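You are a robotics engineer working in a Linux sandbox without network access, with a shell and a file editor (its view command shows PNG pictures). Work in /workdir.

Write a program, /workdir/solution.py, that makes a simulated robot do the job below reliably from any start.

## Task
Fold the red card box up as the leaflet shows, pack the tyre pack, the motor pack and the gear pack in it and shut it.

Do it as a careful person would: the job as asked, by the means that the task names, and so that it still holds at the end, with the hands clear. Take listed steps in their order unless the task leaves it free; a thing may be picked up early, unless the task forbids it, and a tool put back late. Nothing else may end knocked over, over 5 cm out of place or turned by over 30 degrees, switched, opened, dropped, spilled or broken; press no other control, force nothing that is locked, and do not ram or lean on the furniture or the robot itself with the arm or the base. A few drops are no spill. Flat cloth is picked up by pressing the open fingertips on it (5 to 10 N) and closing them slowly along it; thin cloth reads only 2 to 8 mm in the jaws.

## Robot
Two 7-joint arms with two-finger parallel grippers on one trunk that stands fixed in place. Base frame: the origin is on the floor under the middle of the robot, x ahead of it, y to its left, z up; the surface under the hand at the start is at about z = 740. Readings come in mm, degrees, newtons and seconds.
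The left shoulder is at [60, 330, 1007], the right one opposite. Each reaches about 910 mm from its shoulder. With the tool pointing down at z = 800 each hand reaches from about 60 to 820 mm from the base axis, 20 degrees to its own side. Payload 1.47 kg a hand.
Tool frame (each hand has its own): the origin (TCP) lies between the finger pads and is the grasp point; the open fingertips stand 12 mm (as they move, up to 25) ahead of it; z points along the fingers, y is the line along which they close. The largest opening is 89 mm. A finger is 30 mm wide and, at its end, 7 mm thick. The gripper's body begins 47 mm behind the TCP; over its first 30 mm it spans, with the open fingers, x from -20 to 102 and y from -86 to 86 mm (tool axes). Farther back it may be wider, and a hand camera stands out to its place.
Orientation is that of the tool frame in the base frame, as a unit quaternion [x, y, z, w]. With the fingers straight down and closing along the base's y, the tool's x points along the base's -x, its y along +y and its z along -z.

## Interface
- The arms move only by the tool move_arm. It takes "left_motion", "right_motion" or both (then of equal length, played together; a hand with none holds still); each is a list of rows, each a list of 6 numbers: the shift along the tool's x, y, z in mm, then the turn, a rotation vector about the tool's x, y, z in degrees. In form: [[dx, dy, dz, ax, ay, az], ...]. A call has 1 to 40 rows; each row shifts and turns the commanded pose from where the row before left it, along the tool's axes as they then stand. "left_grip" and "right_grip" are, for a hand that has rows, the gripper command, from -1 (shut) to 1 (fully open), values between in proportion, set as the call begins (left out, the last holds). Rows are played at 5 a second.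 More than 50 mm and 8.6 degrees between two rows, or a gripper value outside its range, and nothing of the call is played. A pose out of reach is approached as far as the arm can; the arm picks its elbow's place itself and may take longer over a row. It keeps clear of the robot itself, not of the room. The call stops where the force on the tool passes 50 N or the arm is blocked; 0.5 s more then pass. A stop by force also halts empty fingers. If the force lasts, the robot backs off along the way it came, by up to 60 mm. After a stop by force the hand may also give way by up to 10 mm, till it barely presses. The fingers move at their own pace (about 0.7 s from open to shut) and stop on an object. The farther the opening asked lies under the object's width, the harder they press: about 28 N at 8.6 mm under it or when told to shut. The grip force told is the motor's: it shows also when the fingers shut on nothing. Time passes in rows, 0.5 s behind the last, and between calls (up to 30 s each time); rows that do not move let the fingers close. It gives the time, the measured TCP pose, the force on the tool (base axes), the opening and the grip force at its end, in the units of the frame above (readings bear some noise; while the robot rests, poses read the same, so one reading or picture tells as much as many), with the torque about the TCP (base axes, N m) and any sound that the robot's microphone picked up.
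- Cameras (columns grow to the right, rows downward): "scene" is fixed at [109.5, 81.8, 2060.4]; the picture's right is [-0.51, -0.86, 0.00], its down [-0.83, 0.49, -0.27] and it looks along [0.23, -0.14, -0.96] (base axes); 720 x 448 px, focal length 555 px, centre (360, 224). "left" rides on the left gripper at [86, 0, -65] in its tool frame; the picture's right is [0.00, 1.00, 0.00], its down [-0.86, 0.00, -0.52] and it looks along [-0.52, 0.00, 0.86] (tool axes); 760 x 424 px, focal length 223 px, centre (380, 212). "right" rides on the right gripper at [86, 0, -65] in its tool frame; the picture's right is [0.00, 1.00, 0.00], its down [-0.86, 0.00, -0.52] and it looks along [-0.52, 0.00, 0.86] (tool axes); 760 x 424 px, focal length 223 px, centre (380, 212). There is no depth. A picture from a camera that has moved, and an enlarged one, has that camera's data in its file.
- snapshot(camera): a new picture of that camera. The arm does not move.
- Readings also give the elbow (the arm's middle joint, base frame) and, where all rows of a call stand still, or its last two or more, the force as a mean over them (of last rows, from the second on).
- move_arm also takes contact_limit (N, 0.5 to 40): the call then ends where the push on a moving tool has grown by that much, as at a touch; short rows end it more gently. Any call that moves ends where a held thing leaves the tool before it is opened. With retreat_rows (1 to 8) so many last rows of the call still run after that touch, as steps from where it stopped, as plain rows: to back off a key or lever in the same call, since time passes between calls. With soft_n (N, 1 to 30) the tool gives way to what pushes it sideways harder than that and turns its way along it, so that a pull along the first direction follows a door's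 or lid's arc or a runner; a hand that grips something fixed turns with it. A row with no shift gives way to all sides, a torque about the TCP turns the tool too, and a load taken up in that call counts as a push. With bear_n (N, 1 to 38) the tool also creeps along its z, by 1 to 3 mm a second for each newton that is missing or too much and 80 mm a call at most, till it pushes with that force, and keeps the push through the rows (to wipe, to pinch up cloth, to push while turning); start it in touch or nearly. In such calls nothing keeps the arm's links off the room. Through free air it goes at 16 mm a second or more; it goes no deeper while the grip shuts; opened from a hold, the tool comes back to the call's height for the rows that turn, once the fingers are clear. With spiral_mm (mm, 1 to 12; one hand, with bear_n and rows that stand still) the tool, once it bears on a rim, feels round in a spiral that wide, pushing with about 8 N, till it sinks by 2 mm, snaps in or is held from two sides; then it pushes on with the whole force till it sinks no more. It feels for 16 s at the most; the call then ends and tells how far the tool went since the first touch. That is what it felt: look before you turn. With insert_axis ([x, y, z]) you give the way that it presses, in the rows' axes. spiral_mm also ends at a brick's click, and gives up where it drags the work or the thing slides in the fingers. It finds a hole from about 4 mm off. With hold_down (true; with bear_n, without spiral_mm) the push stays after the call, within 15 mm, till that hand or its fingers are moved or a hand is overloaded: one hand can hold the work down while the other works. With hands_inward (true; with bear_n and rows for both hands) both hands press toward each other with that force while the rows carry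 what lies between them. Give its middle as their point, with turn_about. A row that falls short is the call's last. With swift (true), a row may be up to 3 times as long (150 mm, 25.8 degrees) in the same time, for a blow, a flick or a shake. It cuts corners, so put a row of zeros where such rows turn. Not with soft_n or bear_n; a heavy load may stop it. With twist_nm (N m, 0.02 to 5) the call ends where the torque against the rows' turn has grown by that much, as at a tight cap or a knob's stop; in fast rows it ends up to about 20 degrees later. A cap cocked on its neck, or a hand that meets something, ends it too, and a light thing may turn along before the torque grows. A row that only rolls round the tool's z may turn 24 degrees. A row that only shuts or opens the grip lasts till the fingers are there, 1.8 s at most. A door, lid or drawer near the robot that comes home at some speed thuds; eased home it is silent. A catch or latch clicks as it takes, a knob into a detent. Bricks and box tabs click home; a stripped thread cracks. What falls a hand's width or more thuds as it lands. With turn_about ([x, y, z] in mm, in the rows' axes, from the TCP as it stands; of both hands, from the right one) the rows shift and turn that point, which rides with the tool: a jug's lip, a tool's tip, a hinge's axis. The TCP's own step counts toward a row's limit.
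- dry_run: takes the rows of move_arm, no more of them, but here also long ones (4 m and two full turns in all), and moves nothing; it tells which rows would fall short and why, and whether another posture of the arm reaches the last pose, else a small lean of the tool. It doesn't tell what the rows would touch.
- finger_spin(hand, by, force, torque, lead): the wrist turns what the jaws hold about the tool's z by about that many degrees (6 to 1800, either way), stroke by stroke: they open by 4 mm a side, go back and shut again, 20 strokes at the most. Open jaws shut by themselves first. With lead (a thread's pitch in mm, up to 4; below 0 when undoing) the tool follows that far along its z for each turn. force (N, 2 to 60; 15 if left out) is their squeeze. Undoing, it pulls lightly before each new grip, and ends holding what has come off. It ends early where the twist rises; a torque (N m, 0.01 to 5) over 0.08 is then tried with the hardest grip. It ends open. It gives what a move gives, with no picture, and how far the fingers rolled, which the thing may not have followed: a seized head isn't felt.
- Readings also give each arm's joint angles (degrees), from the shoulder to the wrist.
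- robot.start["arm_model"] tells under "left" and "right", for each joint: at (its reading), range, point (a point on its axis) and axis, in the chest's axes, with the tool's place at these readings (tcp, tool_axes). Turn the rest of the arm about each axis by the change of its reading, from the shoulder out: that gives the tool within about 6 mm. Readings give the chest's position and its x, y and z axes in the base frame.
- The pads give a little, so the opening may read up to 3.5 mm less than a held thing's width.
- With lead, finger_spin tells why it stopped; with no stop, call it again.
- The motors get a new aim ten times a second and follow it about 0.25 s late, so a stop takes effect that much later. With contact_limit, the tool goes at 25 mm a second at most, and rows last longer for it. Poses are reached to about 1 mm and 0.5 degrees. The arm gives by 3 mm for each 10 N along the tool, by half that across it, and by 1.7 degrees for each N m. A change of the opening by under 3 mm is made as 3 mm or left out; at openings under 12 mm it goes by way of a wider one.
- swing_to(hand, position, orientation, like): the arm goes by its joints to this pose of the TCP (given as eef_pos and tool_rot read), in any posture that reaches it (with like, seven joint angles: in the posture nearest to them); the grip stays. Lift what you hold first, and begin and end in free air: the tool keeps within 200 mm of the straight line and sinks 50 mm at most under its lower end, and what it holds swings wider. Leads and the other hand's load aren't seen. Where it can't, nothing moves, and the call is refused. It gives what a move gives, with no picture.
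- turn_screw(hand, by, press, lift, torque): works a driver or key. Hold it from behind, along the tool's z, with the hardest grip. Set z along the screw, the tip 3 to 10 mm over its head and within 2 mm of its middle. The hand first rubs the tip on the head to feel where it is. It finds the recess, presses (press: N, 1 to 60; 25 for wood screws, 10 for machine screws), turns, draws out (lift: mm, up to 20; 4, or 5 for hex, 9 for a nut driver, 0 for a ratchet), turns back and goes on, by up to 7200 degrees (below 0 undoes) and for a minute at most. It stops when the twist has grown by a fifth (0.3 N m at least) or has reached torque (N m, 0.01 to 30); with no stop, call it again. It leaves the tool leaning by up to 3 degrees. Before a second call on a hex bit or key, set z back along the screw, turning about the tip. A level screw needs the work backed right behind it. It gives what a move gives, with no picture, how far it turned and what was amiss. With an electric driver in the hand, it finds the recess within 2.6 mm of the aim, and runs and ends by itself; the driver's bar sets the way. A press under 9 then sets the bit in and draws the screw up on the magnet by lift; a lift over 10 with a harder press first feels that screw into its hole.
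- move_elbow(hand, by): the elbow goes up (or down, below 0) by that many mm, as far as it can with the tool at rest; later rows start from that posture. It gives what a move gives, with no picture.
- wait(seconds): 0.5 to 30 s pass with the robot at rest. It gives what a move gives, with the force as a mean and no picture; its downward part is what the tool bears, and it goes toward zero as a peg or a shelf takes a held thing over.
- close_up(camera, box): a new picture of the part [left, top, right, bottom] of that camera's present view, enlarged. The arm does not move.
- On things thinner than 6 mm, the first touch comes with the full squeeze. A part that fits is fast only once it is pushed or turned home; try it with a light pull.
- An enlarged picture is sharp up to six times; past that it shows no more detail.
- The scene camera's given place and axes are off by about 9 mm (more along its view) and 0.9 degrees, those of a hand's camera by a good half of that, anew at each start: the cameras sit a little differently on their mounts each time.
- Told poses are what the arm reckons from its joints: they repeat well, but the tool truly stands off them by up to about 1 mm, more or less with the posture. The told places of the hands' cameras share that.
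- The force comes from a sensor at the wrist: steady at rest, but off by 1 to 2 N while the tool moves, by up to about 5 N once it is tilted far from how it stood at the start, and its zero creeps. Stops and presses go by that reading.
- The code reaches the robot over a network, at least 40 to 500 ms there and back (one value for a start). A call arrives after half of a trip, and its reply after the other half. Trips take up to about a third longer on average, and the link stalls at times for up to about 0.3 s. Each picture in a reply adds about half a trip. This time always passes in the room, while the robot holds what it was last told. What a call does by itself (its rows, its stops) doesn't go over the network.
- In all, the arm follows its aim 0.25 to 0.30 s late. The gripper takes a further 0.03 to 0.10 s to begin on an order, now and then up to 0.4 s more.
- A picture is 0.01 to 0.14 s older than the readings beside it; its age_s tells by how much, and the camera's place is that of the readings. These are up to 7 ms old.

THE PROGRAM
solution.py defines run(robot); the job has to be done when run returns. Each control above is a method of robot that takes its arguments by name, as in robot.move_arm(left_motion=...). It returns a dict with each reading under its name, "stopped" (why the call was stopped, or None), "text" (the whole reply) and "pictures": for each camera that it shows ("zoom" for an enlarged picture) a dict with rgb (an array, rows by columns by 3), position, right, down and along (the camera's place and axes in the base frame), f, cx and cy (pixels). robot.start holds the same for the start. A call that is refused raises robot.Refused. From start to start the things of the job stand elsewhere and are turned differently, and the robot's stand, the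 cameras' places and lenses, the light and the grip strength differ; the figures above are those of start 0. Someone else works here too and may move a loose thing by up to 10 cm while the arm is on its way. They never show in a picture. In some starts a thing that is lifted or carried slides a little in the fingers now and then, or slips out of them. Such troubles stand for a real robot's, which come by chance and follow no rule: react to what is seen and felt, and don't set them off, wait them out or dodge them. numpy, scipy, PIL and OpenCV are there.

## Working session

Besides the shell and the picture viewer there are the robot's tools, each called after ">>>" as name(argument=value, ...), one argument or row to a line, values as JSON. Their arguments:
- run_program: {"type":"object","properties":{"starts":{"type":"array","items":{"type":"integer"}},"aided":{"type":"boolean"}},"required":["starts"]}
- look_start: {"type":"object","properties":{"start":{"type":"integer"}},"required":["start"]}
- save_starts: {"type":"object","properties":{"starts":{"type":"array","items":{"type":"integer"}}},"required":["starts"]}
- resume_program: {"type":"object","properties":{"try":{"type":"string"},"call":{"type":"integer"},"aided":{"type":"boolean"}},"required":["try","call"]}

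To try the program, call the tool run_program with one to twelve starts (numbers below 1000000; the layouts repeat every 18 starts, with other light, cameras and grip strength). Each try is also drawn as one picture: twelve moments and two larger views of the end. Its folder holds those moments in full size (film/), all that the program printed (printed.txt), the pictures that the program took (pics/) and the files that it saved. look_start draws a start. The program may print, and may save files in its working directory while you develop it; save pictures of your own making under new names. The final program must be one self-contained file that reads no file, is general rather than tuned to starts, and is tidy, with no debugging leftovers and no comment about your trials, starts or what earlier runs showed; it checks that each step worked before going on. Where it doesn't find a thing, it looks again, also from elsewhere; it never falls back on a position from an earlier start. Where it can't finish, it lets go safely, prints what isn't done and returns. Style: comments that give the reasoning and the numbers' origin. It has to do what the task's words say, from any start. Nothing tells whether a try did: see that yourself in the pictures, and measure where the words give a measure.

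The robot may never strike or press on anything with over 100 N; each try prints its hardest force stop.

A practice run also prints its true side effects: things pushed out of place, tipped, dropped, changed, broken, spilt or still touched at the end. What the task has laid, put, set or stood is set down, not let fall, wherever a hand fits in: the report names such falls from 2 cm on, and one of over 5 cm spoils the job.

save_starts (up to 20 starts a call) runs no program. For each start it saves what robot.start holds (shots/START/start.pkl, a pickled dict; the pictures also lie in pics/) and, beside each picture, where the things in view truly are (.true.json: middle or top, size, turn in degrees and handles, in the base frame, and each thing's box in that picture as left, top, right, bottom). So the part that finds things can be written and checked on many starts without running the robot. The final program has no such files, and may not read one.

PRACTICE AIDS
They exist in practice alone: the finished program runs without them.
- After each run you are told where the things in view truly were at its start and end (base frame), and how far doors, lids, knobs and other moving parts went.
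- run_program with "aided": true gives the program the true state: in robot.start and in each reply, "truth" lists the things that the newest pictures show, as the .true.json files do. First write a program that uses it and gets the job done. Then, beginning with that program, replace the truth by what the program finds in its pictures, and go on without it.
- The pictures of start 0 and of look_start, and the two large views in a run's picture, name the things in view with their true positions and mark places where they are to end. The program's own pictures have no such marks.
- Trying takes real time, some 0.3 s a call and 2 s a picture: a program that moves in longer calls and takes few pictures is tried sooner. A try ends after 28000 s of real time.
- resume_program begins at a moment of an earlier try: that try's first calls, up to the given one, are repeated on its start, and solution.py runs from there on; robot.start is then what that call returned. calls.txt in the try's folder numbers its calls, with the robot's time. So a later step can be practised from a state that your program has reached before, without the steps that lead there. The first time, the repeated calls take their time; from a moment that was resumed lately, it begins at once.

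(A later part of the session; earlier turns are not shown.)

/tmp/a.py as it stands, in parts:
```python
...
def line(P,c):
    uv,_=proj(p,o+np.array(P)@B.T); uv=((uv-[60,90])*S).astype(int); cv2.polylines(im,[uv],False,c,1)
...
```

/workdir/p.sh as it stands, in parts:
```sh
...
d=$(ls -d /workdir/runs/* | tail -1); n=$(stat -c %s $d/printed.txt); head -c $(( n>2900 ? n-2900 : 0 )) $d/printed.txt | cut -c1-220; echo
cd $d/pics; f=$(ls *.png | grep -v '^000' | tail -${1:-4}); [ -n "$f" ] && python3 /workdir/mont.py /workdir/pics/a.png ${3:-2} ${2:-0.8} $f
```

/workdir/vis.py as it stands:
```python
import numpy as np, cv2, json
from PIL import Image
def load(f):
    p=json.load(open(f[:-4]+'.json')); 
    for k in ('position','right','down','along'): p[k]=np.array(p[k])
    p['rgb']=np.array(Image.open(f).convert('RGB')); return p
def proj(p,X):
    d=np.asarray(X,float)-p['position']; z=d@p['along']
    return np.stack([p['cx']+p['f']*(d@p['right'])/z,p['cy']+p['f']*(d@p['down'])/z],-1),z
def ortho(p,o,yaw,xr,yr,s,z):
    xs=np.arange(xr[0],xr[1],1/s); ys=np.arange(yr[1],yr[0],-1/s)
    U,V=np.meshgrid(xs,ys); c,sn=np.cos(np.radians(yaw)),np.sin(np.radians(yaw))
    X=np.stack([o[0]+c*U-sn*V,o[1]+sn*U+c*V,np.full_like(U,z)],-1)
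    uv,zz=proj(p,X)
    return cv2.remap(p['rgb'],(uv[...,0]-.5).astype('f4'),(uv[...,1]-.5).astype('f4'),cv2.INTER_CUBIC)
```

>>> run_program(
  starts=[5],
  aided=true,
)

```text
start 5: the program ran to its end; ended at 102 s after 45 calls; force stops 0; side effects: none; picture: runs/034_start5/film.png
truly, at the start (base frame, mm): red card box middle [422.0, 102.0, 741.0], turned -90.0 degrees; tyre pack middle [435.0, -186.0, 751.0], turned -72.0 degrees; red card box inside top [424.0, 102.0, 743.0], turned -90.0 degrees; motor pack middle [506.0, 319.0, 752.0], turned 82.0 degrees; gear pack middle [587.0, 300.0, 750.0], turned -127.0 degrees; red card box right side middle [421.0, -5.0, 741.0], turned to 0.0 degrees (shut 90.0, open 0.0); red card box right back ear middle [503.0, -5.0, 741.0], turned to 0.0 degrees (shut 90.0, open 0.0); red card box right front ear middle [337.0, -4.0, 741.0], turned to -0.0 degrees (shut 90.0, open 0.0); red card box right lid wing middle [583.0, 4.0, 741.0], turned to 0.0 degrees (shut 90.0, open 0.0); red card box back wall middle [504.0, 102.0, 741.0], turned to -0.0 degrees (shut 90.0, open 0.0); red card box front wall middle [340.0, 103.0, 741.0], turned to -0.0 degrees (shut 90.0, open 0.0); red card box lid middle [581.0, 101.0, 741.0], turned to -0.0 degrees (shut 90.0, open 0.0); scrap tray middle [520.0, 450.0, 751.0], turned -93.0 degrees; red card box wall top middle [316.0, 103.0, 741.0], turned to -0.0 degrees (shut 90.0, open 0.0); red thumb nut middle [540.0, 587.0, 791.0], turned -90.0 degrees; red card box inner wall middle [292.0, 103.0, 741.0], turned to -0.0 degrees (shut 90.0, open 0.0)
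truly, at the end (base frame, mm): red card box middle [492.0, 55.0, 742.0], turned -76.0 degrees; tyre pack middle [435.0, -186.0, 751.0], turned -72.0 degrees; red card box inside top [493.0, 55.0, 743.0], turned -76.0 degrees; motor pack middle [506.0, 319.0, 752.0], turned 82.0 degrees; gear pack middle [587.0, 300.0, 750.0], turned -127.0 degrees; red card box right back ear middle [597.0, -29.0, 742.0], turned to 0.2 degrees (shut 90.0, open 0.0); red card box left back ear middle [545.0, 178.0, 742.0], turned to 0.3 degrees (shut 90.0, open 0.0); red card box left side middle [466.0, 159.0, 742.0], turned to 0.3 degrees (shut 90.0, open 0.0); red card box right side middle [518.0, -49.0, 742.0], turned to 0.2 degrees (shut 90.0, open 0.0); red card box back wall middle [572.0, 75.0, 742.0], turned to 0.0 degrees (shut 90.0, open 0.0); red card box right lid wing middle [672.0, 0.0, 742.0], turned to 0.0 degrees (shut 90.0, open 0.0); red card box left lid wing middle [625.0, 188.0, 742.0], turned to 0.1 degrees (shut 90.0, open 0.0); red card box lid middle [646.0, 93.0, 742.0], turned to -0.0 degrees (shut 90.0, open 0.0); red card box left front ear middle [385.0, 138.0, 742.0], turned to 0.0 degrees (shut 90.0, open 0.0); red card box right front ear middle [436.0, -69.0, 742.0], turned to -0.0 degrees (shut 90.0, open 0.0); red card box front wall middle [412.0, 35.0, 742.0], turned to 0.1 degrees (shut 90.0, open 0.0)
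truly, parts that move: red card box right side turns from 90 (shut) to 0 (open) degrees: 0 at the start, 0 to 0.2 on the way, 0.2 at the end; red card box right back ear turns from 90 (shut) to 0 (open) degrees: 0 at the start, 0 to 0.2 on the way, 0.2 at the end; red card box right front ear turns from 90 (shut) to 0 (open) degrees: -0 at the start, -0 to -0 on the way, -0 at the end; red card box right lid wing turns from 90 (shut) to 0 (open) degrees: 0 at the start, 0 to 0 on the way, 0 at the end; red card box back wall turns from 90 (shut) to 0 (open) degrees: -0 at the start, -0 to 0.1 on the way, 0 at the end; red card box front wall turns from 90 (shut) to 0 (open) degrees: -0 at the start, -0 to 0.1 on the way, 0.1 at the end; red card box lid turns from 90 (shut) to 0 (open) degrees: -0 at the start, -0 to -0 on the way, -0 at the end; red card box wall top turns from 90 (shut) to 0 (open) degrees: -0 at the start, -0 to -0 on the way, -0 at the end
  travel right [ 34.   5.   0. 121.  17.  47.  23.] [ 30.   5.   4. 122.  17.  46.  23.] err [-0.1 -0.7 -0.  -0.1  0.1 -0.2] 
  travel left [  9.  -8.   0. 135.  19.  53.  -2.] [  4.  -8.   4. 135.  20.  53.  -3.] err [-0.1  0.3 -0.2  0.  -0.1  0.1] 
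(0, -50) 0 6 15 8 -> [  3. -36.] 0 z [np.float64(2.5), np.float64(2.8)] [array([-0.8,  0.5,  2. ]), array([0.1, 0.1, 2.7])] [array([-1.2,  0.4,  2.2]), array([1.9, 0.4, 3.2])]
(0, 0) 40 6 15 8 -> [ 5.5 -0.7] 9 z [np.float64(2.7), np.float64(2.8)] [array([-0.6,  0.7,  2. ]), array([-0.9, -0.3,  2.7])] [array([ 0.5, -1.3,  2.9]), array([1.4, 2.8, 4.4])]
(0, 0) -40 15 15 8 -> [13.4  1. ] -13 z [np.float64(2.7), np.float64(2.6)] [array([-0.3, -1.9,  4.5]), array([-0.4, -0.2,  5.1])] [array([1.2, 1.7, 4.6]), array([ 2.3, -2.5,  7.1])]
(50, 0) 0 3 15 20 -> [27.  0.] 0 z [np.float64(2.5), np.float64(2.8)] [array([0.1, 0. , 0.1]), array([0.5, 0.5, 1.4])] [array([-0.6, -1.1,  2.7]), array([0.7, 0.1, 1.8])]
(0, 0) 40 3 15 20 -> [ 2.  -0.1] 7 z [np.float64(2.6), np.float64(2.8)] [array([0.4, 0.1, 0.5]), array([0.4, 0.4, 0.6])] [array([ 1.3, -1.2,  2.2]), array([1.4, 1.1, 3.1])]
(-50, 0) -40 6 30 8 -> [-4.9  0.9] -3 z [np.float64(2.5), np.float64(2.7)] [array([-0.7, -0.9,  3.1]), array([-0. ,  0.7,  3.8])] [array([-0.2,  1. ,  3. ]), array([2.3, 0.9, 4.9])]
(40, 0) 30 6 15 2 -> [22.8 -2.3] 14 z [np.float64(2.5), np.float64(2.9)] [array([-1.1,  0.5,  1.3]), array([-0.6, -0.2,  2.3])] [array([ 0.3, -2.4,  5. ]), array([0.6, 1.3, 2.7])]
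```

```bash
cd /workdir; python3 - <<'E'
import json,glob,pickle,numpy as np
for s in range(18):
    T={}
    for f in glob.glob(f'shots/{s}/pics/*.true.json'):
        for t in json.load(open(f))['things']: T[t['name']]=t
    st=pickle.load(open(f'shots/{s}/start.pkl','rb'))
    g=lambda n: ('%4d %4d %4d'%(*T[n]['centre'][:2],T[n]['yaw'])) if n in T else '      -       '
    print(s,'|',g('red card box'),T['red card box']['centre'][2] if 'red card box' in T else '','| T',g('tyre pack'),'| M',g('motor pack'),'| G',g('gear pack'),'| tray',g('scrap tray'),'| leaf',g('leaflet'),'|',np.round(st['chest position']),np.round(st['left_eef_pos']),np.round(st['right_eef_pos']))
print(T['tyre pack'])
E
```

```text
0 |  496  -70  -57 741.0 | T  473 -309  -81 | M  499  174 -132 | G  355  156  137 | tray  520  300  -93 | leaf       -        | [  -0.   -0. 1007.] [488. 218. 980.] [ 429. -173. 1000.]
1 |  492  -14 -101 741.0 | T  447 -247  -96 | M  497  215   42 | G  674  125  139 | tray  520  400  -93 | leaf       -        | [   0.   -0. 1007.] [ 408.  219. 1026.] [ 538. -251.  984.]
2 |  350   23  -51 741.0 | T  430 -174 -137 | M  514  294   91 | G  280  208 -172 | tray  420  400  -93 | leaf       -        | [  -0.    0. 1007.] [ 435.  310. 1040.] [ 447. -120. 1001.]
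3 |  477    2 -108 741.0 | T  437 -171  -48 | M  554  227  178 | G  640  161  169 | tray       -        | leaf       -        | [   0.   -0. 1007.] [ 423.  188. 1072.] [ 447. -121.  993.]
4 |  382  140 -132 741.0 | T  283  -54   31 | M  515  347   86 | G  575  270 -158 | tray  420  450  -93 | leaf       -        | [  -0.    0. 1007.] [ 416.  487. 1020.] [ 464.    9. 1038.]
5 |  422  102  -90 741.0 | T  435 -186  -72 | M  506  319   82 | G  587  300 -127 | tray  520  450  -93 | leaf       -        | [   0.   -0. 1007.] [ 456.  399. 1072.] [ 458.  -62. 1004.]
6 |  503   40  -88 741.0 | T  568 -179  -24 | M  513  220  177 | G  343  244  146 | tray  520  450  -93 | leaf       -        | [   0.   -0. 1007.] [465. 343. 991.] [ 433. -163. 1047.]
7 |  462   71 -124 741.0 | T  357 -141 -137 | M  537  322  -60 | G  504  233  -33 | tray  520  450  -93 | leaf       -        | [  -0.    0. 1007.] [473. 409. 982.] [ 493. -112.  977.]
8 |  546   -6  -85 741.0 | T  505 -242  -58 | M  643  191   15 | G  459  254   -8 | tray  570  400  -93 | leaf       -        | [   0.   -0. 1007.] [ 484.  225. 1008.] [ 554. -224.  993.]
9 |  398  -93  -64 741.0 | T  282 -302  -93 | M  270  148   17 | G  612  160  124 | tray  420  350  -93 | leaf       -        | [  -0.    0. 1007.] [ 432.  168. 1018.] [ 437. -286. 1022.]
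10 |  389   39 -103 741.0 | T  330 -156    8 | M  408  244   59 | G  531  231  157 | tray  420  400  -93 | leaf       -        | [  -0.    0. 1007.] [ 459.  340. 1010.] [ 457.  -73. 1010.]
11 |  460   82  -90 741.0 | T  387 -100  141 | M  476  269 -117 | G  412  325  105 | tray       -        | leaf       -        | [  -0.    0. 1007.] [ 384.  259. 1056.] [ 390.  -34. 1052.]
12 |  455   74  133 741.0 | T  393 -196 -173 | M  335  266   13 | G  371  335  -58 | tray  420  450  -93 | leaf       -        | [   0.    0. 1007.] [ 463.  299. 1015.] [ 451. -104. 1025.]
13 |  382   40 -109 741.0 | T  414 -232   48 | M  486  281 -145 | G  557  237   17 | tray  470  400  -93 | leaf       -        | [  -0.    0. 1007.] [ 413.  210. 1032.] [ 370. -129. 1076.]
14 |  496   78  162 741.0 | T  427 -243  -99 | M  312  118  168 | G  399  260   99 | tray  470  400  -93 | leaf       -        | [   0.   -0. 1007.] [ 494.  357. 1001.] [ 377. -107. 1066.]
15 |  429  132 -100 741.0 | T  466  -50  159 | M  707  341   97 | G  558  383  -94 | tray  520  500  -93 | leaf       -        | [  -0.   -0. 1007.] [498. 419. 993.] [ 390.  -34. 1051.]
16 |  375   10  -71 741.0 | T  380 -249   63 | M  496  251   92 | G  331  227   88 | tray  420  350  -93 | leaf       -        | [   0.    0. 1007.] [477. 240. 976.] [ 444. -130. 1042.]
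17 |  405  -90 -115 741.0 | T  376 -281  -95 | M  420  146  -23 | G  509  209   57 | tray       -        | leaf       -        | [   0.    0. 1007.] [445. 127. 978.] [ 492. -200.  994.]
{'name': 'tyre pack', 'centre': [376.0, -281.0, 751.0], 'size': [56.0, 44.0, 22.0], 'yaw': -95.0, 'tilt': 0, 'foot_top_z': [740.0, 762.0], 'box': [0, 65, 68, 113]}
```

```bash
cd /workdir; python3 - <<'E'
import json,glob
T={}
for s in (5,11,6):
  for f in glob.glob(f'shots/{s}/pics/*.true.json'):
    for t in json.load(open(f))['things']: T.setdefault(t['name'],(s,t))
for k,(s,t) in sorted(T.items()): print(s,{a:b for a,b in t.items() if a not in('box',)})
E
cat runs/003_start0/solution.py; cat runs/003_start0/pics/007_zoom.json
```

```text
5 {'name': 'gear pack', 'centre': [587.0, 300.0, 750.0], 'size': [48.0, 28.0, 20.0], 'yaw': -127.0, 'tilt': 0, 'foot_top_z': [740.0, 760.0]}
5 {'name': 'motor pack', 'centre': [506.0, 319.0, 752.0], 'size': [50.0, 30.0, 24.0], 'yaw': 82.0, 'tilt': 0, 'foot_top_z': [740.0, 764.0]}
5 {'name': 'red card box', 'centre': [422.0, 102.0, 741.0], 'size': [173.0, 123.0, 3.0], 'yaw': -90.0, 'tilt': 0, 'foot_top_z': [740.0, 743.0]}
5 {'name': 'red card box back wall', 'centre': [504.0, 102.0, 741.0], 'moves': 'turns', 'axis': [-0.01, -1.0, 0.0], 'pivot': [483.0, 102.0, 741.0], 'now': -0.0, 'shut_open': [90.0, 0.0]}
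5 {'name': 'red card box front wall', 'centre': [340.0, 103.0, 741.0], 'moves': 'turns', 'axis': [0.01, 1.0, 0.0], 'pivot': [360.0, 103.0, 741.0], 'now': -0.0, 'shut_open': [90.0, 0.0]}
5 {'name': 'red card box inner wall', 'centre': [292.0, 103.0, 741.0], 'handles': [[280.0, 103.0, 741.0]], 'moves': 'turns', 'axis': [0.01, 1.0, 0.0], 'pivot': [313.0, 103.0, 741.0], 'now': -0.0, 'shut_open': [90.0, 0.0]}
5 {'name': 'red card box inside', 'top': [424.0, 102.0, 743.0], 'size': [146.0, 86.0], 'yaw': -90.0}
11 {'name': 'red card box left back ear', 'centre': [542.0, 189.0, 741.0], 'handles': [[560.0, 180.0, 741.0]], 'moves': 'turns', 'axis': [-0.01, -1.0, 0.0], 'pivot': [519.0, 190.0, 741.0], 'now': 0.0, 'shut_open': [90.0, 0.0]}
11 {'name': 'red card box left front ear', 'centre': [377.0, 190.0, 741.0], 'handles': [[357.0, 181.0, 741.0]], 'moves': 'turns', 'axis': [0.01, 1.0, 0.0], 'pivot': [403.0, 190.0, 741.0], 'now': -0.0, 'shut_open': [90.0, 0.0]}
11 {'name': 'red card box left side', 'centre': [461.0, 189.0, 741.0], 'moves': 'turns', 'axis': [1.0, -0.01, 0.0], 'pivot': [461.0, 169.0, 741.0], 'now': 0.0, 'shut_open': [90.0, 0.0]}
5 {'name': 'red card box lid', 'centre': [581.0, 101.0, 741.0], 'moves': 'turns', 'axis': [-0.01, -1.0, 0.0], 'pivot': [524.0, 102.0, 741.0], 'now': -0.0, 'shut_open': [90.0, 0.0]}
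5 {'name': 'red card box right back ear', 'centre': [503.0, -5.0, 741.0], 'handles': [[520.0, -1.0, 741.0]], 'moves': 'turns', 'axis': [-0.01, -1.0, 0.0], 'pivot': [479.0, -6.0, 741.0], 'now': 0.0, 'shut_open': [90.0, 0.0]}
5 {'name': 'red card box right front ear', 'centre': [337.0, -4.0, 741.0], 'handles': [[318.0, 0.0, 741.0]], 'moves': 'turns', 'axis': [0.01, 1.0, 0.0], 'pivot': [363.0, -5.0, 741.0], 'now': -0.0, 'shut_open': [90.0, 0.0]}
5 {'name': 'red card box right lid wing', 'centre': [583.0, 4.0, 741.0], 'handles': [[592.0, -6.0, 741.0]], 'moves': 'turns', 'axis': [-1.0, 0.01, 0.0], 'pivot': [581.0, 19.0, 741.0], 'now': 0.0, 'shut_open': [90.0, 0.0]}
5 {'name': 'red card box right side', 'centre': [421.0, -5.0, 741.0], 'moves': 'turns', 'axis': [-1.0, 0.01, 0.0], 'pivot': [421.0, 16.0, 741.0], 'now': 0.0, 'shut_open': [90.0, 0.0]}
5 {'name': 'red card box wall top', 'centre': [316.0, 103.0, 741.0], 'moves': 'turns', 'axis': [0.01, 1.0, 0.0], 'pivot': [319.0, 103.0, 741.0], 'now': -0.0, 'shut_open': [90.0, 0.0]}
5 {'name': 'red thumb nut', 'centre': [540.0, 587.0, 791.0], 'size': [26.0, 26.0, 15.0], 'yaw': -90.0, 'tilt': 0, 'foot_top_z': [783.0, 798.0]}
5 {'name': 'scrap tray', 'centre': [520.0, 450.0, 751.0], 'size': [110.0, 90.0, 22.0], 'yaw': -93.0, 'tilt': 0, 'foot_top_z': [740.0, 762.0]}
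5 {'name': 'tyre pack', 'centre': [435.0, -186.0, 751.0], 'size': [56.0, 44.0, 22.0], 'yaw': -72.0, 'tilt': 0, 'foot_top_z': [740.0, 762.0]}
import numpy as np
from PIL import Image
from scipy.spatial.transform import Rotation as Rot
def rows_to(p0,R0,p1,R1,step=40,ang=7):
    rv=(R0.inv()*R1).as_rotvec(degrees=True)
    n=int(max(1,np.ceil(np.linalg.norm(p1-p0)/step),np.ceil(np.linalg.norm(rv)/ang)))
    rows=[];R=R0
    for i in range(n):
        rows.append(list(R.inv().apply((p1-p0)/n))+list(rv/n))
        R=R*Rot.from_rotvec(rv/n,degrees=True)
    return [[float(x) for x in r] for r in rows]
def run(robot):
    st=robot.start
    def go(h,p,R):
        nonlocal st
        st=robot.move_arm(**{h+'_motion':rows_to(np.array(st[h+'_eef_pos']),Rot.from_quat(st[h+'_tool_rot']),np.array(p,float),R)})
        print(st[h+'_eef_pos'],st['stopped'])
    D=Rot.from_quat([0,1,0,0])
    go('left',[400,350,1050],D)
    go('right',[600,-80,900],D*Rot.from_rotvec([0,-15,0],degrees=True))
    r=robot.snapshot(camera='right')
    p=r['pictures']['right']
    print({k:v for k,v in p.items() if k!='rgb'})
    # camera straight down above the blank
    Rd=D*Rot.from_rotvec([0,31.1,0],degrees=True)
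    for cam in ([520,-55,1000],[450,-100,920],[590,-10,920]):
        go('right',np.array(cam)-Rd.apply([86,0,-65]),Rd)
        r=robot.snapshot(camera='right')
        for b in ([190,0,570,212],[190,106,570,318],[190,212,570,424]):
            robot.close_up(camera='right',box=b)
    go('right',[400,-300,1050],D)
    for b in ([155,20,275,95],[235,0,355,75],[185,70,305,150],[260,30,380,110]):
        robot.close_up(camera='scene',box=b)
{"position": [518.5, -55.4, 999.2], "right": [-0.0024, 1.0, -0.0], "down": [1.0, 0.0024, 0.0083], "along": [0.0083, 0.0001, -1.0], "f": 446.8, "cx": 380.0, "cy": 424.0, "age_s": 0.035}
```

```bash
cd /workdir; python3 - <<'E'
from vis import *
ims=[]
for f,xr,yr in (('012_zoom',(0,140),(-160,-40)),('020_zoom',(0,140),(50,260))):
    pass
import glob
for f in sorted(glob.glob('runs/003_start0/pics/0[01]*_zoom.png')+glob.glob('runs/003_start0/pics/020_zoom.png')+glob.glob('runs/003_start0/pics/0*_right.png')):
    p=load(f); print(f[-16:],p['position'],p['f'],p['cx'],p['cy'])
p=load('runs/003_start0/pics/007_zoom.png'); q=load('runs/003_start0/pics/009_zoom.png')
a=ortho(p,(496,-70),-57.5,(-140,140),(-160,260),3,743); b=ortho(q,(496,-70),-57.5,(-140,140),(-160,260),3,743)
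im=np.where((a.sum(2)>0)[...,None]&(np.arange(a.shape[0])>(260-40)*3)[:,None,None],a,b).copy()
for x in range(-140,141,20):
    cv2.line(im,((x+140)*3,0),((x+140)*3,8),(0,0,0)); cv2.putText(im,str(x),((x+140)*3-10,20),0,.35,(0,0,0))
for y in range(-160,261,20):
    cv2.line(im,(0,(260-y)*3),(8,(260-y)*3),(0,0,0)); cv2.putText(im,str(y),(10,(260-y)*3+4),0,.35,(0,0,0))
Image.fromarray(im).save('pics/a.png')
E
```

```text
cs/000_right.png [ 342.2 -173.3 1064.1] 223.4 380.0 212.0
cs/003_right.png [499.1 -79.8 939. ] 223.4 380.0 212.0
cs/006_right.png [518.5 -55.4 999.3] 223.4 380.0 212.0
ics/007_zoom.png [518.5 -55.4 999.2] 446.8 380.0 424.0
ics/008_zoom.png [518.5 -55.4 999.1] 446.8 380.0 212.0
ics/009_zoom.png [518.5 -55.4 999.1] 446.8 380.0 0.0
cs/011_right.png [448.8 -99.9 919.2] 223.4 380.0 212.0
ics/012_zoom.png [448.9 -99.8 919.2] 446.8 380.0 424.0
ics/013_zoom.png [448.9 -99.8 919.2] 446.8 380.0 212.0
ics/014_zoom.png [448.9 -99.8 919.2] 446.8 380.0 0.0
cs/017_right.png [542.1 -40.  919. ] 223.4 380.0 212.0
ics/018_zoom.png [542.4 -40.4 918.5] 446.8 380.0 424.0
ics/019_zoom.png [542.4 -40.5 918.3] 446.8 380.0 212.0
ics/020_zoom.png [542.4 -40.5 918.3] 446.8 380.0 0.0
```

View /workdir/pics/a.png

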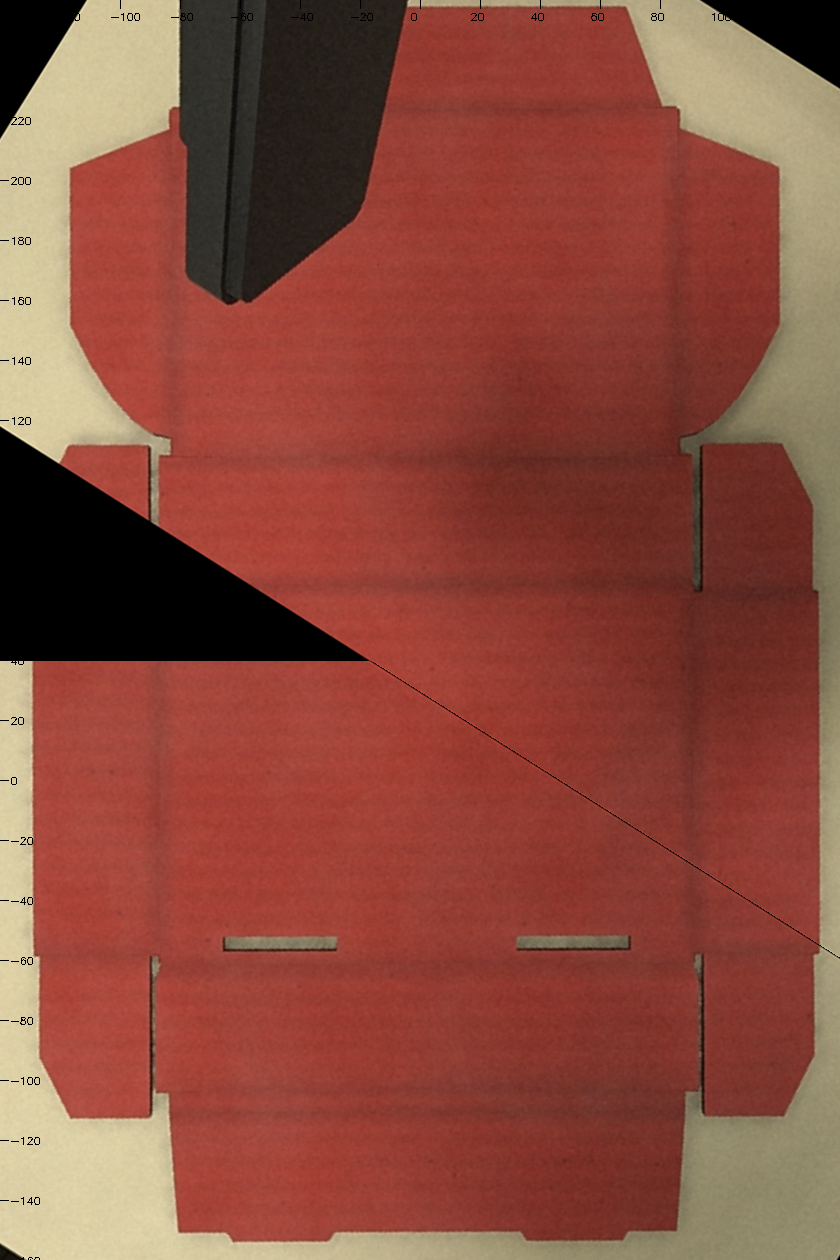

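```bash
cd /workdir; sed -n '/^def run/,$p' runs/018_start5/solution.py; cut -c1-150 runs/018_start5/printed.txt; sed -n '/^def run/,$p' runs/019_start5/solution.py;  cut -c1-170 runs/019_start5/printed.txt; cut -c1-170 runs/017_start5/printed.txt | tail -48
```

```text
def run(robot):
    b=Bot(robot); h='right'
    def Fi(y,z,g,l): return b.at(h,(0,y,z),90,(0,-l),(0,-g/2,tipz(g)))
    E=lambda: (0,b.st[h+'_finger_gap']/2,tipz(b.st[h+'_finger_gap']))
    for g,l,z in ((27,14,10),(27,0,5)):
        b.go(h,Fi(-63,z,g,l),step=6,ang=3,grip=g,still=2); b.show(h,'pinch',E())
    b.go(h,Fi(-63,5,20,0),grip=0,still=5); b.show(h,'squeeze',E()); print(b.st['text'].split('chest axes')[-1][60:], b.st[h+'_gripper_force'])
    for l in (5,10,0,-5,5,10,0):
        b.go(h,Fi(-63,5,b.st[h+'_finger_gap'],l),ang=2,still=2); b.show(h,'rock',E()); print(b.st['text'].split('chest axes')[-1][70:])
    b.snap(h)
    b.go(h,b.cmd[h],grip=40,still=3); b.show(h,'open',E())
    b.shift(h,(0,0,80)); b.show(h,'free'); b.snap(h)
pinch r t272 [ -0.9 -36.3  18.3] F [-0.8  2.1  4.6] g 28.0  fW=88 inW=44 LbE=-23 LfE=89 LS=90 RbE=-15 RfE=89 RS=90 Wtop=98 box 434 99 -89  
pinch r t275 [ -0.3 -36.9   4.4] F [-1.2  1.4 -0.1] g 27.2  fW=88 inW=57 LbE=-23 LfE=90 LS=90 RbE=-15 RfE=90 RS=90 Wtop=97 box 434 99 -89  
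squeeze r t277 [ -0.4 -53.6   5.1] F [ 0.9 -5.7  3.5] g 9.2  fW=90 inW=109 LbE=-23 LfE=90 LS=90 RbE=-15 RfE=90 RS=90 Wtop=72 box 435 99 -89  
, 1.0]] 20.1
rock r t279 [ -0.1 -51.6   5.3] F [-3.8  6.   2.3] g 11.2  fW=90 inW=107 LbE=-23 LfE=90 LS=90 RbE=-15 RfE=90 RS=90 Wtop=71 box 435 99 -89  

rock r t281 [ -0.2 -49.1   5.7] F [-2.6  5.9 -0.2] g 13.6  fW=90 inW=107 LbE=-23 LfE=90 LS=90 RbE=-15 RfE=90 RS=90 Wtop=71 box 435 99 -89  

  !! ['heard: click, click']
  SOUND heard click, click
rock r t284 [ -0.1 -53.6   4.2] F [ 1.5 -2.   0.3] g 9.2  fW=90 inW=100 LbE=-23 LfE=90 LS=90 RbE=-15 RfE=90 RS=90 Wtop=80 box 435 99 -89  
ard: click, click
rock r t286 [ -0.2 -53.3   4.8] F [ 2.7 -2.4  1.1] g 10.4  fW=91 inW=100 LbE=-23 LfE=90 LS=90 RbE=-15 RfE=90 RS=90 Wtop=81 box 435 99 -89 1 

rock r t288 [ -0.2 -51.8   4.5] F [-0.5  4.9 -0.3] g 11.2  fW=89 inW=100 LbE=-23 LfE=90 LS=90 RbE=-15 RfE=90 RS=90 Wtop=79 box 435 99 -89  

rock r t290 [ -0.1 -49.1   5. ] F [-2.7  7.8 -0.2] g 14.0  fW=89 inW=100 LbE=-23 LfE=90 LS=90 RbE=-15 RfE=90 RS=90 Wtop=79 box 435 98 -89  

rock r t292 [ -0.1 -53.8   4.1] F [ 1.2 -2.4 -0.1] g 9.2  fW=90 inW=100 LbE=-23 LfE=90 LS=90 RbE=-15 RfE=90 RS=90 Wtop=80 box 435 98 -89  

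open r t295 [ -0.5 -37.1   5.2] F [ 0.2  0.4 -0.1] g 40.4  fW=89 inW=99 LbE=-23 LfE=90 LS=90 RbE=-15 RfE=90 RS=90 Wtop=80 box 435 98 -89  
free r t297 [  0.  -57.1  85.5] F [-0.5 -0.4 -0.5] g 40.4  fW=89 inW=99 LbE=-23 LfE=90 LS=90 RbE=-15 RfE=90 RS=90 Wtop=80 box 435 98 -89  
def run(robot):
    b=Bot(robot)
    b.sync('left'); b.shift('left',(0,0,110)); b.sync('left')
    b.go('right',b.at('right',(200,40,160),200))
    take_hold(b,'left',(30,-15),(15,-25),psi=0)
    ear(b,'right',False); b.go('right',park(b,'right'))
    b.sync('left'); b.shift('left',(0,0,110)); b.sync('left')
    b.go('left',b.at('left',(200,40,160),200))
    take_hold(b,'right',(30,-15),(15,-25),psi=0)
    ear(b,'left',False); b.go('left',park(b,'left'))
    b.sync('right'); b.shift('right',(0,0,110)); b.sync('right'); b.boxtruth()
    onto_lid(b,'right',-80)
    b.go('right',park(b,'right'))
    b.snap('right'); b.snap('left')
hold l t315 [ 29.7 -14.5   8.7] F [ 5.6 -3.3 22.4] g 0.0  fW=89 inW=99 LbE=-23 LfE=90 LS=90 RbE=-15 RfE=90 RS=90 Wtop=80 box 435 99 -89  [ -58   36   73  150 -119   24  -
grip r t320 [99.8 87.9 25. ] F [-1.6  0.8 -0.3] g 2.8  RbE=-22 box 435 98 -89  [  3  39  37 103 -29  48  75]
ear r t325 [68.  31.  25.8] F [ 0.3 -1.   0. ] g 2.8  RbE=144 box 436 98 -89  [-14  53  66 107 -57  60 -69]
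free r t342 [54.6 61.3 85. ] F [ 0.3  0.7 -0.9] g 24.8  RbE=85 box 436 97 -89  [ -7  44  60  98 -42  63 -19]
hold r t361 [ 29.2 -14.6   8.9] F [ 8.9 -3.1 25.4] g 0.0   box 436 98 -89  [ -15   47   64  129 -104   40  -58]
grip l t365 [99.4 89.2 25.3] F [ 1.4  0.9 -0.1] g 2.8   box 436 99 -89  [-121  -25  136  125   29   40   18]
ear l t371 [68.5 31.6 25.4] F [3.2 2.  0.1] g 3.2  LbE=145 box 436 99 -89  [-128  -13  151  136   13   33 -132]
free l t387 [53.6 60.6 85.4] F [ 0.3 -0.3 -0.7] g 24.8  LbE=85 box 436 100 -89  [-116  -12  137  126   13   45  -72]
  !! off right 13 [-27.9, 36.2, 80.8, 131.0, -83.0, 39.9, -72.0]
straddle r t397 [86.7 10.3 18.9] F [ 0.4 -0.1  0.9] g 30.0   box 436 99 -89  [-10  38  62 131 -99  53 -59]
grip r t399 [86.4 10.1 19.4] F [ 0.5 -0.3  1.1] g 2.8   box 436 99 -89  
tip r t402 [ 85.4 -45.6  51.2] F [0.5 1.2 1.8] g 2.8  bW=35 Lid=5 box 371 99 -89 40 [ -23   50   76  119  -52   63 -101]
tip r t404 [ 86.1 -19.   58.3] F [-0.2  0.3  0.9] g 2.8  bW=66 LbE=88 RbE=88 box 397 98 -89 70 [ -10   67   69   84  -32   90 -120]
tip r t406 [86.3 -8.4 57.4] F [0.  1.  0.1] g 2.8  bW=76 box 409 98 -89 80 [  -3   73   66   67  -28  102 -124]
tip r t407 [86.4 -0.7 55. ] F [-1.7  2.2  0.3] g 2.8  bW=85 Lid=3 box 418 99 -89 88 [   5   80   64   48  -25  113 -128]
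back r t421 [ 86.3 -38.1  52.7] F [ 0.2  0.3 -1.3] g 2.8  bW=47 LbE=86 Lid=1 RbE=86 box 379 98 -89 48 
open r t422 [ 86.9 -38.4  51.5] F [ 0.1  0.4 -1.3] g 24.8  bW=43 box 375 98 -89 43 
free r t424 [ 86.  -23.1 119.9] F [-0.2  0.2 -1.4] g 24.8   box 375 98 -89 43 [ -22   50   80  104  -40   77 -110]
under l t74 [117.7   0.2   4.2] F [2.6 0.9 0.4] g 70.4  LS=16 RbE=-15 RfE=-15 RS=100 box 424 100 -90  
over l t86 [57.7  1.  20.6] F [ 9.3 -3.8 13.5] g 0.0  LbE=-26 LfE=-26 LS=146 RbE=-15 RfE=-15 RS=101 box 425 99 -90  
held l t96 [56.1  1.4 18.9] F [ 4.9 -0.7  7.3] g 0.0  LbE=-45 LfE=-45 LS=150 RbE=-15 RfE=-15 RS=101 box 425 98 -90  
free l t99 [109.8   0.4  91.3] F [ 0.6  0.4 -0.2] g 0.0  LbE=-23 LfE=-23 LS=90 RbE=-15 RfE=-15 RS=101 box 425 98 -90  
  !! off right 16 [-17.7, 23.6, 61.2, 128.6, -3.7, 23.2, -138.4]
hold r t112 [27.6 21.   8.6] F [ 7.  -6.4 25.6] g 0.0  LbE=-23 LfE=-23 LS=90 RbE=-15 RfE=-15 RS=88 box 426 99 -90  [19 42 20 95 16 57 25]
grip l t116 [ 99.3 -88.4  25.8] F [3.  1.1 0.1] g 3.2  LbE=-23 LfE=-22 LS=91 RbE=-15 RfE=-15 RS=88 box 427 100 -90  [ -85   34  101  158  -54   42 -139]
ear l t122 [ 67.6 -31.5  26. ] F [3.2 2.6 0. ] g 3.2  LbE=-23 LfE=144 LS=88 RbE=-15 RfE=-15 RS=88 box 427 100 -89  [-74  -9 102 149  20  30 -24]
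free l t138 [ 52.3 -61.5  86.1] F [0.5 0.3 0. ] g 24.8  LbE=-23 LfE=84 LS=89 RbE=-15 RfE=-15 RS=88 box 427 100 -89  [-90  24 119 150 -29  45 -43]
  !! off right 15 [18.0, 33.2, 21.2, 93.1, 16.9, 68.0, 28.7]
hold l t158 [29.1 20.7  8.7] F [ 6.9 -7.  25.5] g 0.0  LbE=-23 LfE=84 LS=89 RbE=-15 RfE=-15 RS=88 box 428 100 -89  [-28  39  48 116  -8  56  23]
grip r t163 [ 99.6 -89.   25.2] F [ 1.1  2.8 -0.1] g 3.2  LbE=-23 LfE=84 LS=89 RbE=-15 RfE=-22 RS=89 box 429 99 -89  [  20   12   28  137  -10   32 -146]
ear r t168 [ 68.5 -31.   26. ] F [1.9 2.1 0.5] g 3.2  LbE=-23 LfE=84 LS=89 RbE=-15 RfE=145 RS=89 box 429 99 -89  [ 44  20   2 123   0  36  10]
free r t185 [ 53.9 -61.5  86.3] F [ 0.1  0.3 -0.1] g 24.8  LbE=-23 LfE=84 LS=89 RbE=-15 RfE=85 RS=88 box 429 99 -89  [ 35  12  16 124  -4  44 -43]
straddle l t198 [86.7 -1.5 15.3] F [ 0.9  0.4 -0.6] g 30.0  LbE=-23 LfE=84 LS=89 RbE=-15 RfE=85 RS=88 box 429 99 -89  [ -51   59   77  122  -49   74 -124]
grip l t200 [86.5 -0.9 16.7] F [ 0.8  0.1 -0.6] g 2.8  LbE=-23 LfE=84 LS=90 RbE=-15 RfE=85 RS=88 box 431 100 -89  
tip15 l t202 [86.7 -6.8 33.4] F [1.1 0.9 1.9] g 2.8  fW=11 LbE=-23 LfE=84 LS=90 RbE=-15 RfE=85 RS=88 Wtop=3 box 428 100 -89 15 
tip30 l t204 [ 85.9 -16.   48. ] F [-0.5  1.   2.3] g 3.2  fW=24 inW=2 LbE=-23 LfE=84 LS=90 RbE=-15 RfE=85 RS=88 Wtop=4 box 422 99 -89 30 
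tip45 l t206 [ 86.5 -28.2  58.2] F [0.5 1.2 2.1] g 2.8  fW=38 inW=2 LbE=-23 LfE=85 LS=89 RbE=-15 RfE=85 RS=88 Wtop=4 box 413 100 -88 45 
back l t210 [87.  -0.9 16.5] F [ 1.1 -0.1  1.8] g 2.8  fW=18 LbE=-23 LfE=85 LS=90 RbE=-15 RfE=85 RS=88 box 431 101 -89  
free l t214 [86.6 22.6 81.6] F [ 0.7  0.3 -0.1] g 24.8  fW=18 LbE=-23 LfE=85 LS=90 RbE=-15 RfE=85 RS=88 box 431 101 -89  [ -51   54   82  115  -42   82 -128]
hold l t222 [30.  20.   8.8] F [ 6.3 -7.1 25.1] g 0.0  fW=18 LbE=-23 LfE=85 LS=90 RbE=-15 RfE=85 RS=88 box 431 100 -89  [-27  38  47 116  -6  56  23]
under r t227 [  -0.4 -135.9    6.7] F [-0.3  0.1  0.9] g 70.0  fW=18 LbE=-23 LfE=85 LS=90 RbE=-15 RfE=85 RS=88 box 432 100 -89  
raise r t229 [  -0.3 -119.1   46.4] F [ 1.2 -1.8  0.4] g 70.4  fW=36 inW=5 LbE=-23 LfE=85 LS=90 RbE=-15 RfE=85 RS=88 Wtop=6 box 432 100 -89  [ 23  22  47 127 -74  50  33]
raise r t232 [ -0.8 -88.9  69. ] F [ 1.  -1.4  0.2] g 70.4  fW=63 inW=5 LbE=-23 LfE=87 LS=88 RbE=-15 RfE=86 RS=87 Wtop=6 box 433 100 -89  [ 20  20  47 125 -72  48  26]
raise r t235 [ -0.3 -57.8  74.5] F [ 0.1 -1.3  2. ] g 70.4  fW=88 inW=5 LbE=-23 LfE=89 LS=88 RbE=-15 RfE=89 RS=87 Wtop=6 box 433 100 -89  [ 18  22  45 122 -72  47  22]
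free r t248 [   0.3 -150.3   60.3] F [0.  0.5 0.7] g 70.0  fW=50 LbE=-23 LfE=86 LS=88 RbE=-15 RfE=86 RS=87 box 434 99 -89  
start r t250 [  -0.2 -135.8   55.7] F [-0.1  0.8  1.1] g 46.0  fW=50 LbE=-23 LfE=86 LS=88 RbE=-15 RfE=86 RS=87 box 434 99 -89  [ 37  27  46 131 -84  65  53]
push r t252 [  -0.6 -110.    62.6] F [-0.1  0.2  1. ] g 46.0  fW=55 LbE=-23 LfE=86 LS=88 RbE=-15 RfE=86 RS=87 box 434 99 -89  
push r t254 [  0.  -90.4  70.8] F [-0.1  0.1  0.7] g 46.0  fW=70 LbE=-23 LfE=87 LS=87 RbE=-15 RfE=87 RS=86 Wtop=2 box 434 99 -89  
push r t256 [ -0.5 -68.8  73.7] F [-0.6 -0.6  1.5] g 46.0  fW=85 inW=2 LbE=-23 LfE=89 LS=87 RbE=-15 RfE=89 RS=86 Wtop=3 box 434 99 -89  
push r t258 [ -0.6 -53.3  71.7] F [ 0.3 -2.5  2.4] g 46.0  fW=91 inW=8 LbE=-23 LfE=90 LS=87 RbE=-15 RfE=90 RS=86 Wtop=10 box 434 99 -89  
push r t259 [ -0.6 -41.4  65.1] F [ 0.6 -3.2  4.6] g 46.4  fW=91 inW=12 LbE=-23 LfE=90 LS=87 RbE=-15 RfE=90 RS=86 Wtop=30 box 434 99 -89  
push r t261 [ -0.7 -31.9  52.7] F [ 0.8 -1.1  5.8] g 46.4  fW=91 inW=12 LbE=-23 LfE=90 LS=88 RbE=-15 RfE=91 RS=87 Wtop=59 box 434 99 -89  
pinch r t264 [ -0.7 -29.9  44.9] F [ 0.4 -0.7  5.1] g 41.2  fW=91 inW=11 LbE=-23 LfE=90 LS=88 RbE=-15 RfE=92 RS=88 Wtop=76 box 434 99 -89  
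  !! ['stopped in row 4 (right hand): the held thing left the tool; the commanded pose is now the measured one']
pinch r t266 [ -0.8 -32.   39.2] F [-0.7 -0.2  2.9] g 34.0 STOP fW=89 inW=8 LbE=-23 LfE=90 LS=89 RbE=-15 RfE=90 RS=89 Wtop=92 box 434 99 -89  
  !! ['stopped in row 3 (right hand): the held thing left the tool; the commanded pose is now the measured one']
pinch r t268 [ -1.2 -34.2  33.2] F [-0.2  1.4  4.3] g 29.6 STOP fW=88 inW=20 LbE=-23 LfE=90 LS=90 RbE=-15 RfE=90 RS=90 Wtop=97 box 434 99 -89  
  !! ['stopped in row 6 (right hand): the held thing left the tool; the commanded pose is now the measured one']
pinch r t270 [ -1.5 -37.8  25.5] F [-1.1  2.6  1.6] g 23.6 STOP fW=88 inW=42 LbE=-23 LfE=90 LS=90 RbE=-15 RfE=90 RS=90 Wtop=97 box 434 99 -89  
  !! ['stopped in row 4 (right hand): the held thing left the tool; the commanded pose is now the measured one']
pinch r t272 [ -1.  -42.2  20.3] F [-1.   2.3 -0.3] g 18.8 STOP fW=88 inW=59 LbE=-23 LfE=90 LS=90 RbE=-15 RfE=90 RS=90 Wtop=98 box 434 99 -89  
pinch r t274 [ -0.7 -42.7  20.1] F [1.9 4.  7.3] g 18.4  fW=88 inW=60 LbE=-23 LfE=90 LS=90 RbE=-15 RfE=90 RS=90 Wtop=97 box 434 99 -89  
pinch r t276 [ -0.9 -42.8  20.4] F [2.1 6.2 9.8] g 18.4  fW=88 inW=60 LbE=-23 LfE=90 LS=90 RbE=-15 RfE=90 RS=90 Wtop=97 box 434 99 -89  
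pinch r t278 [ -1.1 -43.   20.4] F [1.2 7.2 8.9] g 18.4  fW=88 inW=61 LbE=-23 LfE=90 LS=90 RbE=-15 RfE=90 RS=90 Wtop=96 box 434 99 -89  
open r t280 [ -1.3 -32.3  20.9] F [-0.4  0.9  1.4] g 40.0  fW=87 inW=48 LbE=-23 LfE=89 LS=90 RbE=-15 RfE=89 RS=90 Wtop=89 box 434 99 -89  
free r t282 [  0.1 -57.6  95.6] F [ 0.2  0.3 -0.2] g 39.6  fW=52 inW=34 LbE=-23 LfE=87 LS=90 RbE=-15 RfE=86 RS=88 Wtop=57 box 434 99 -89  
```

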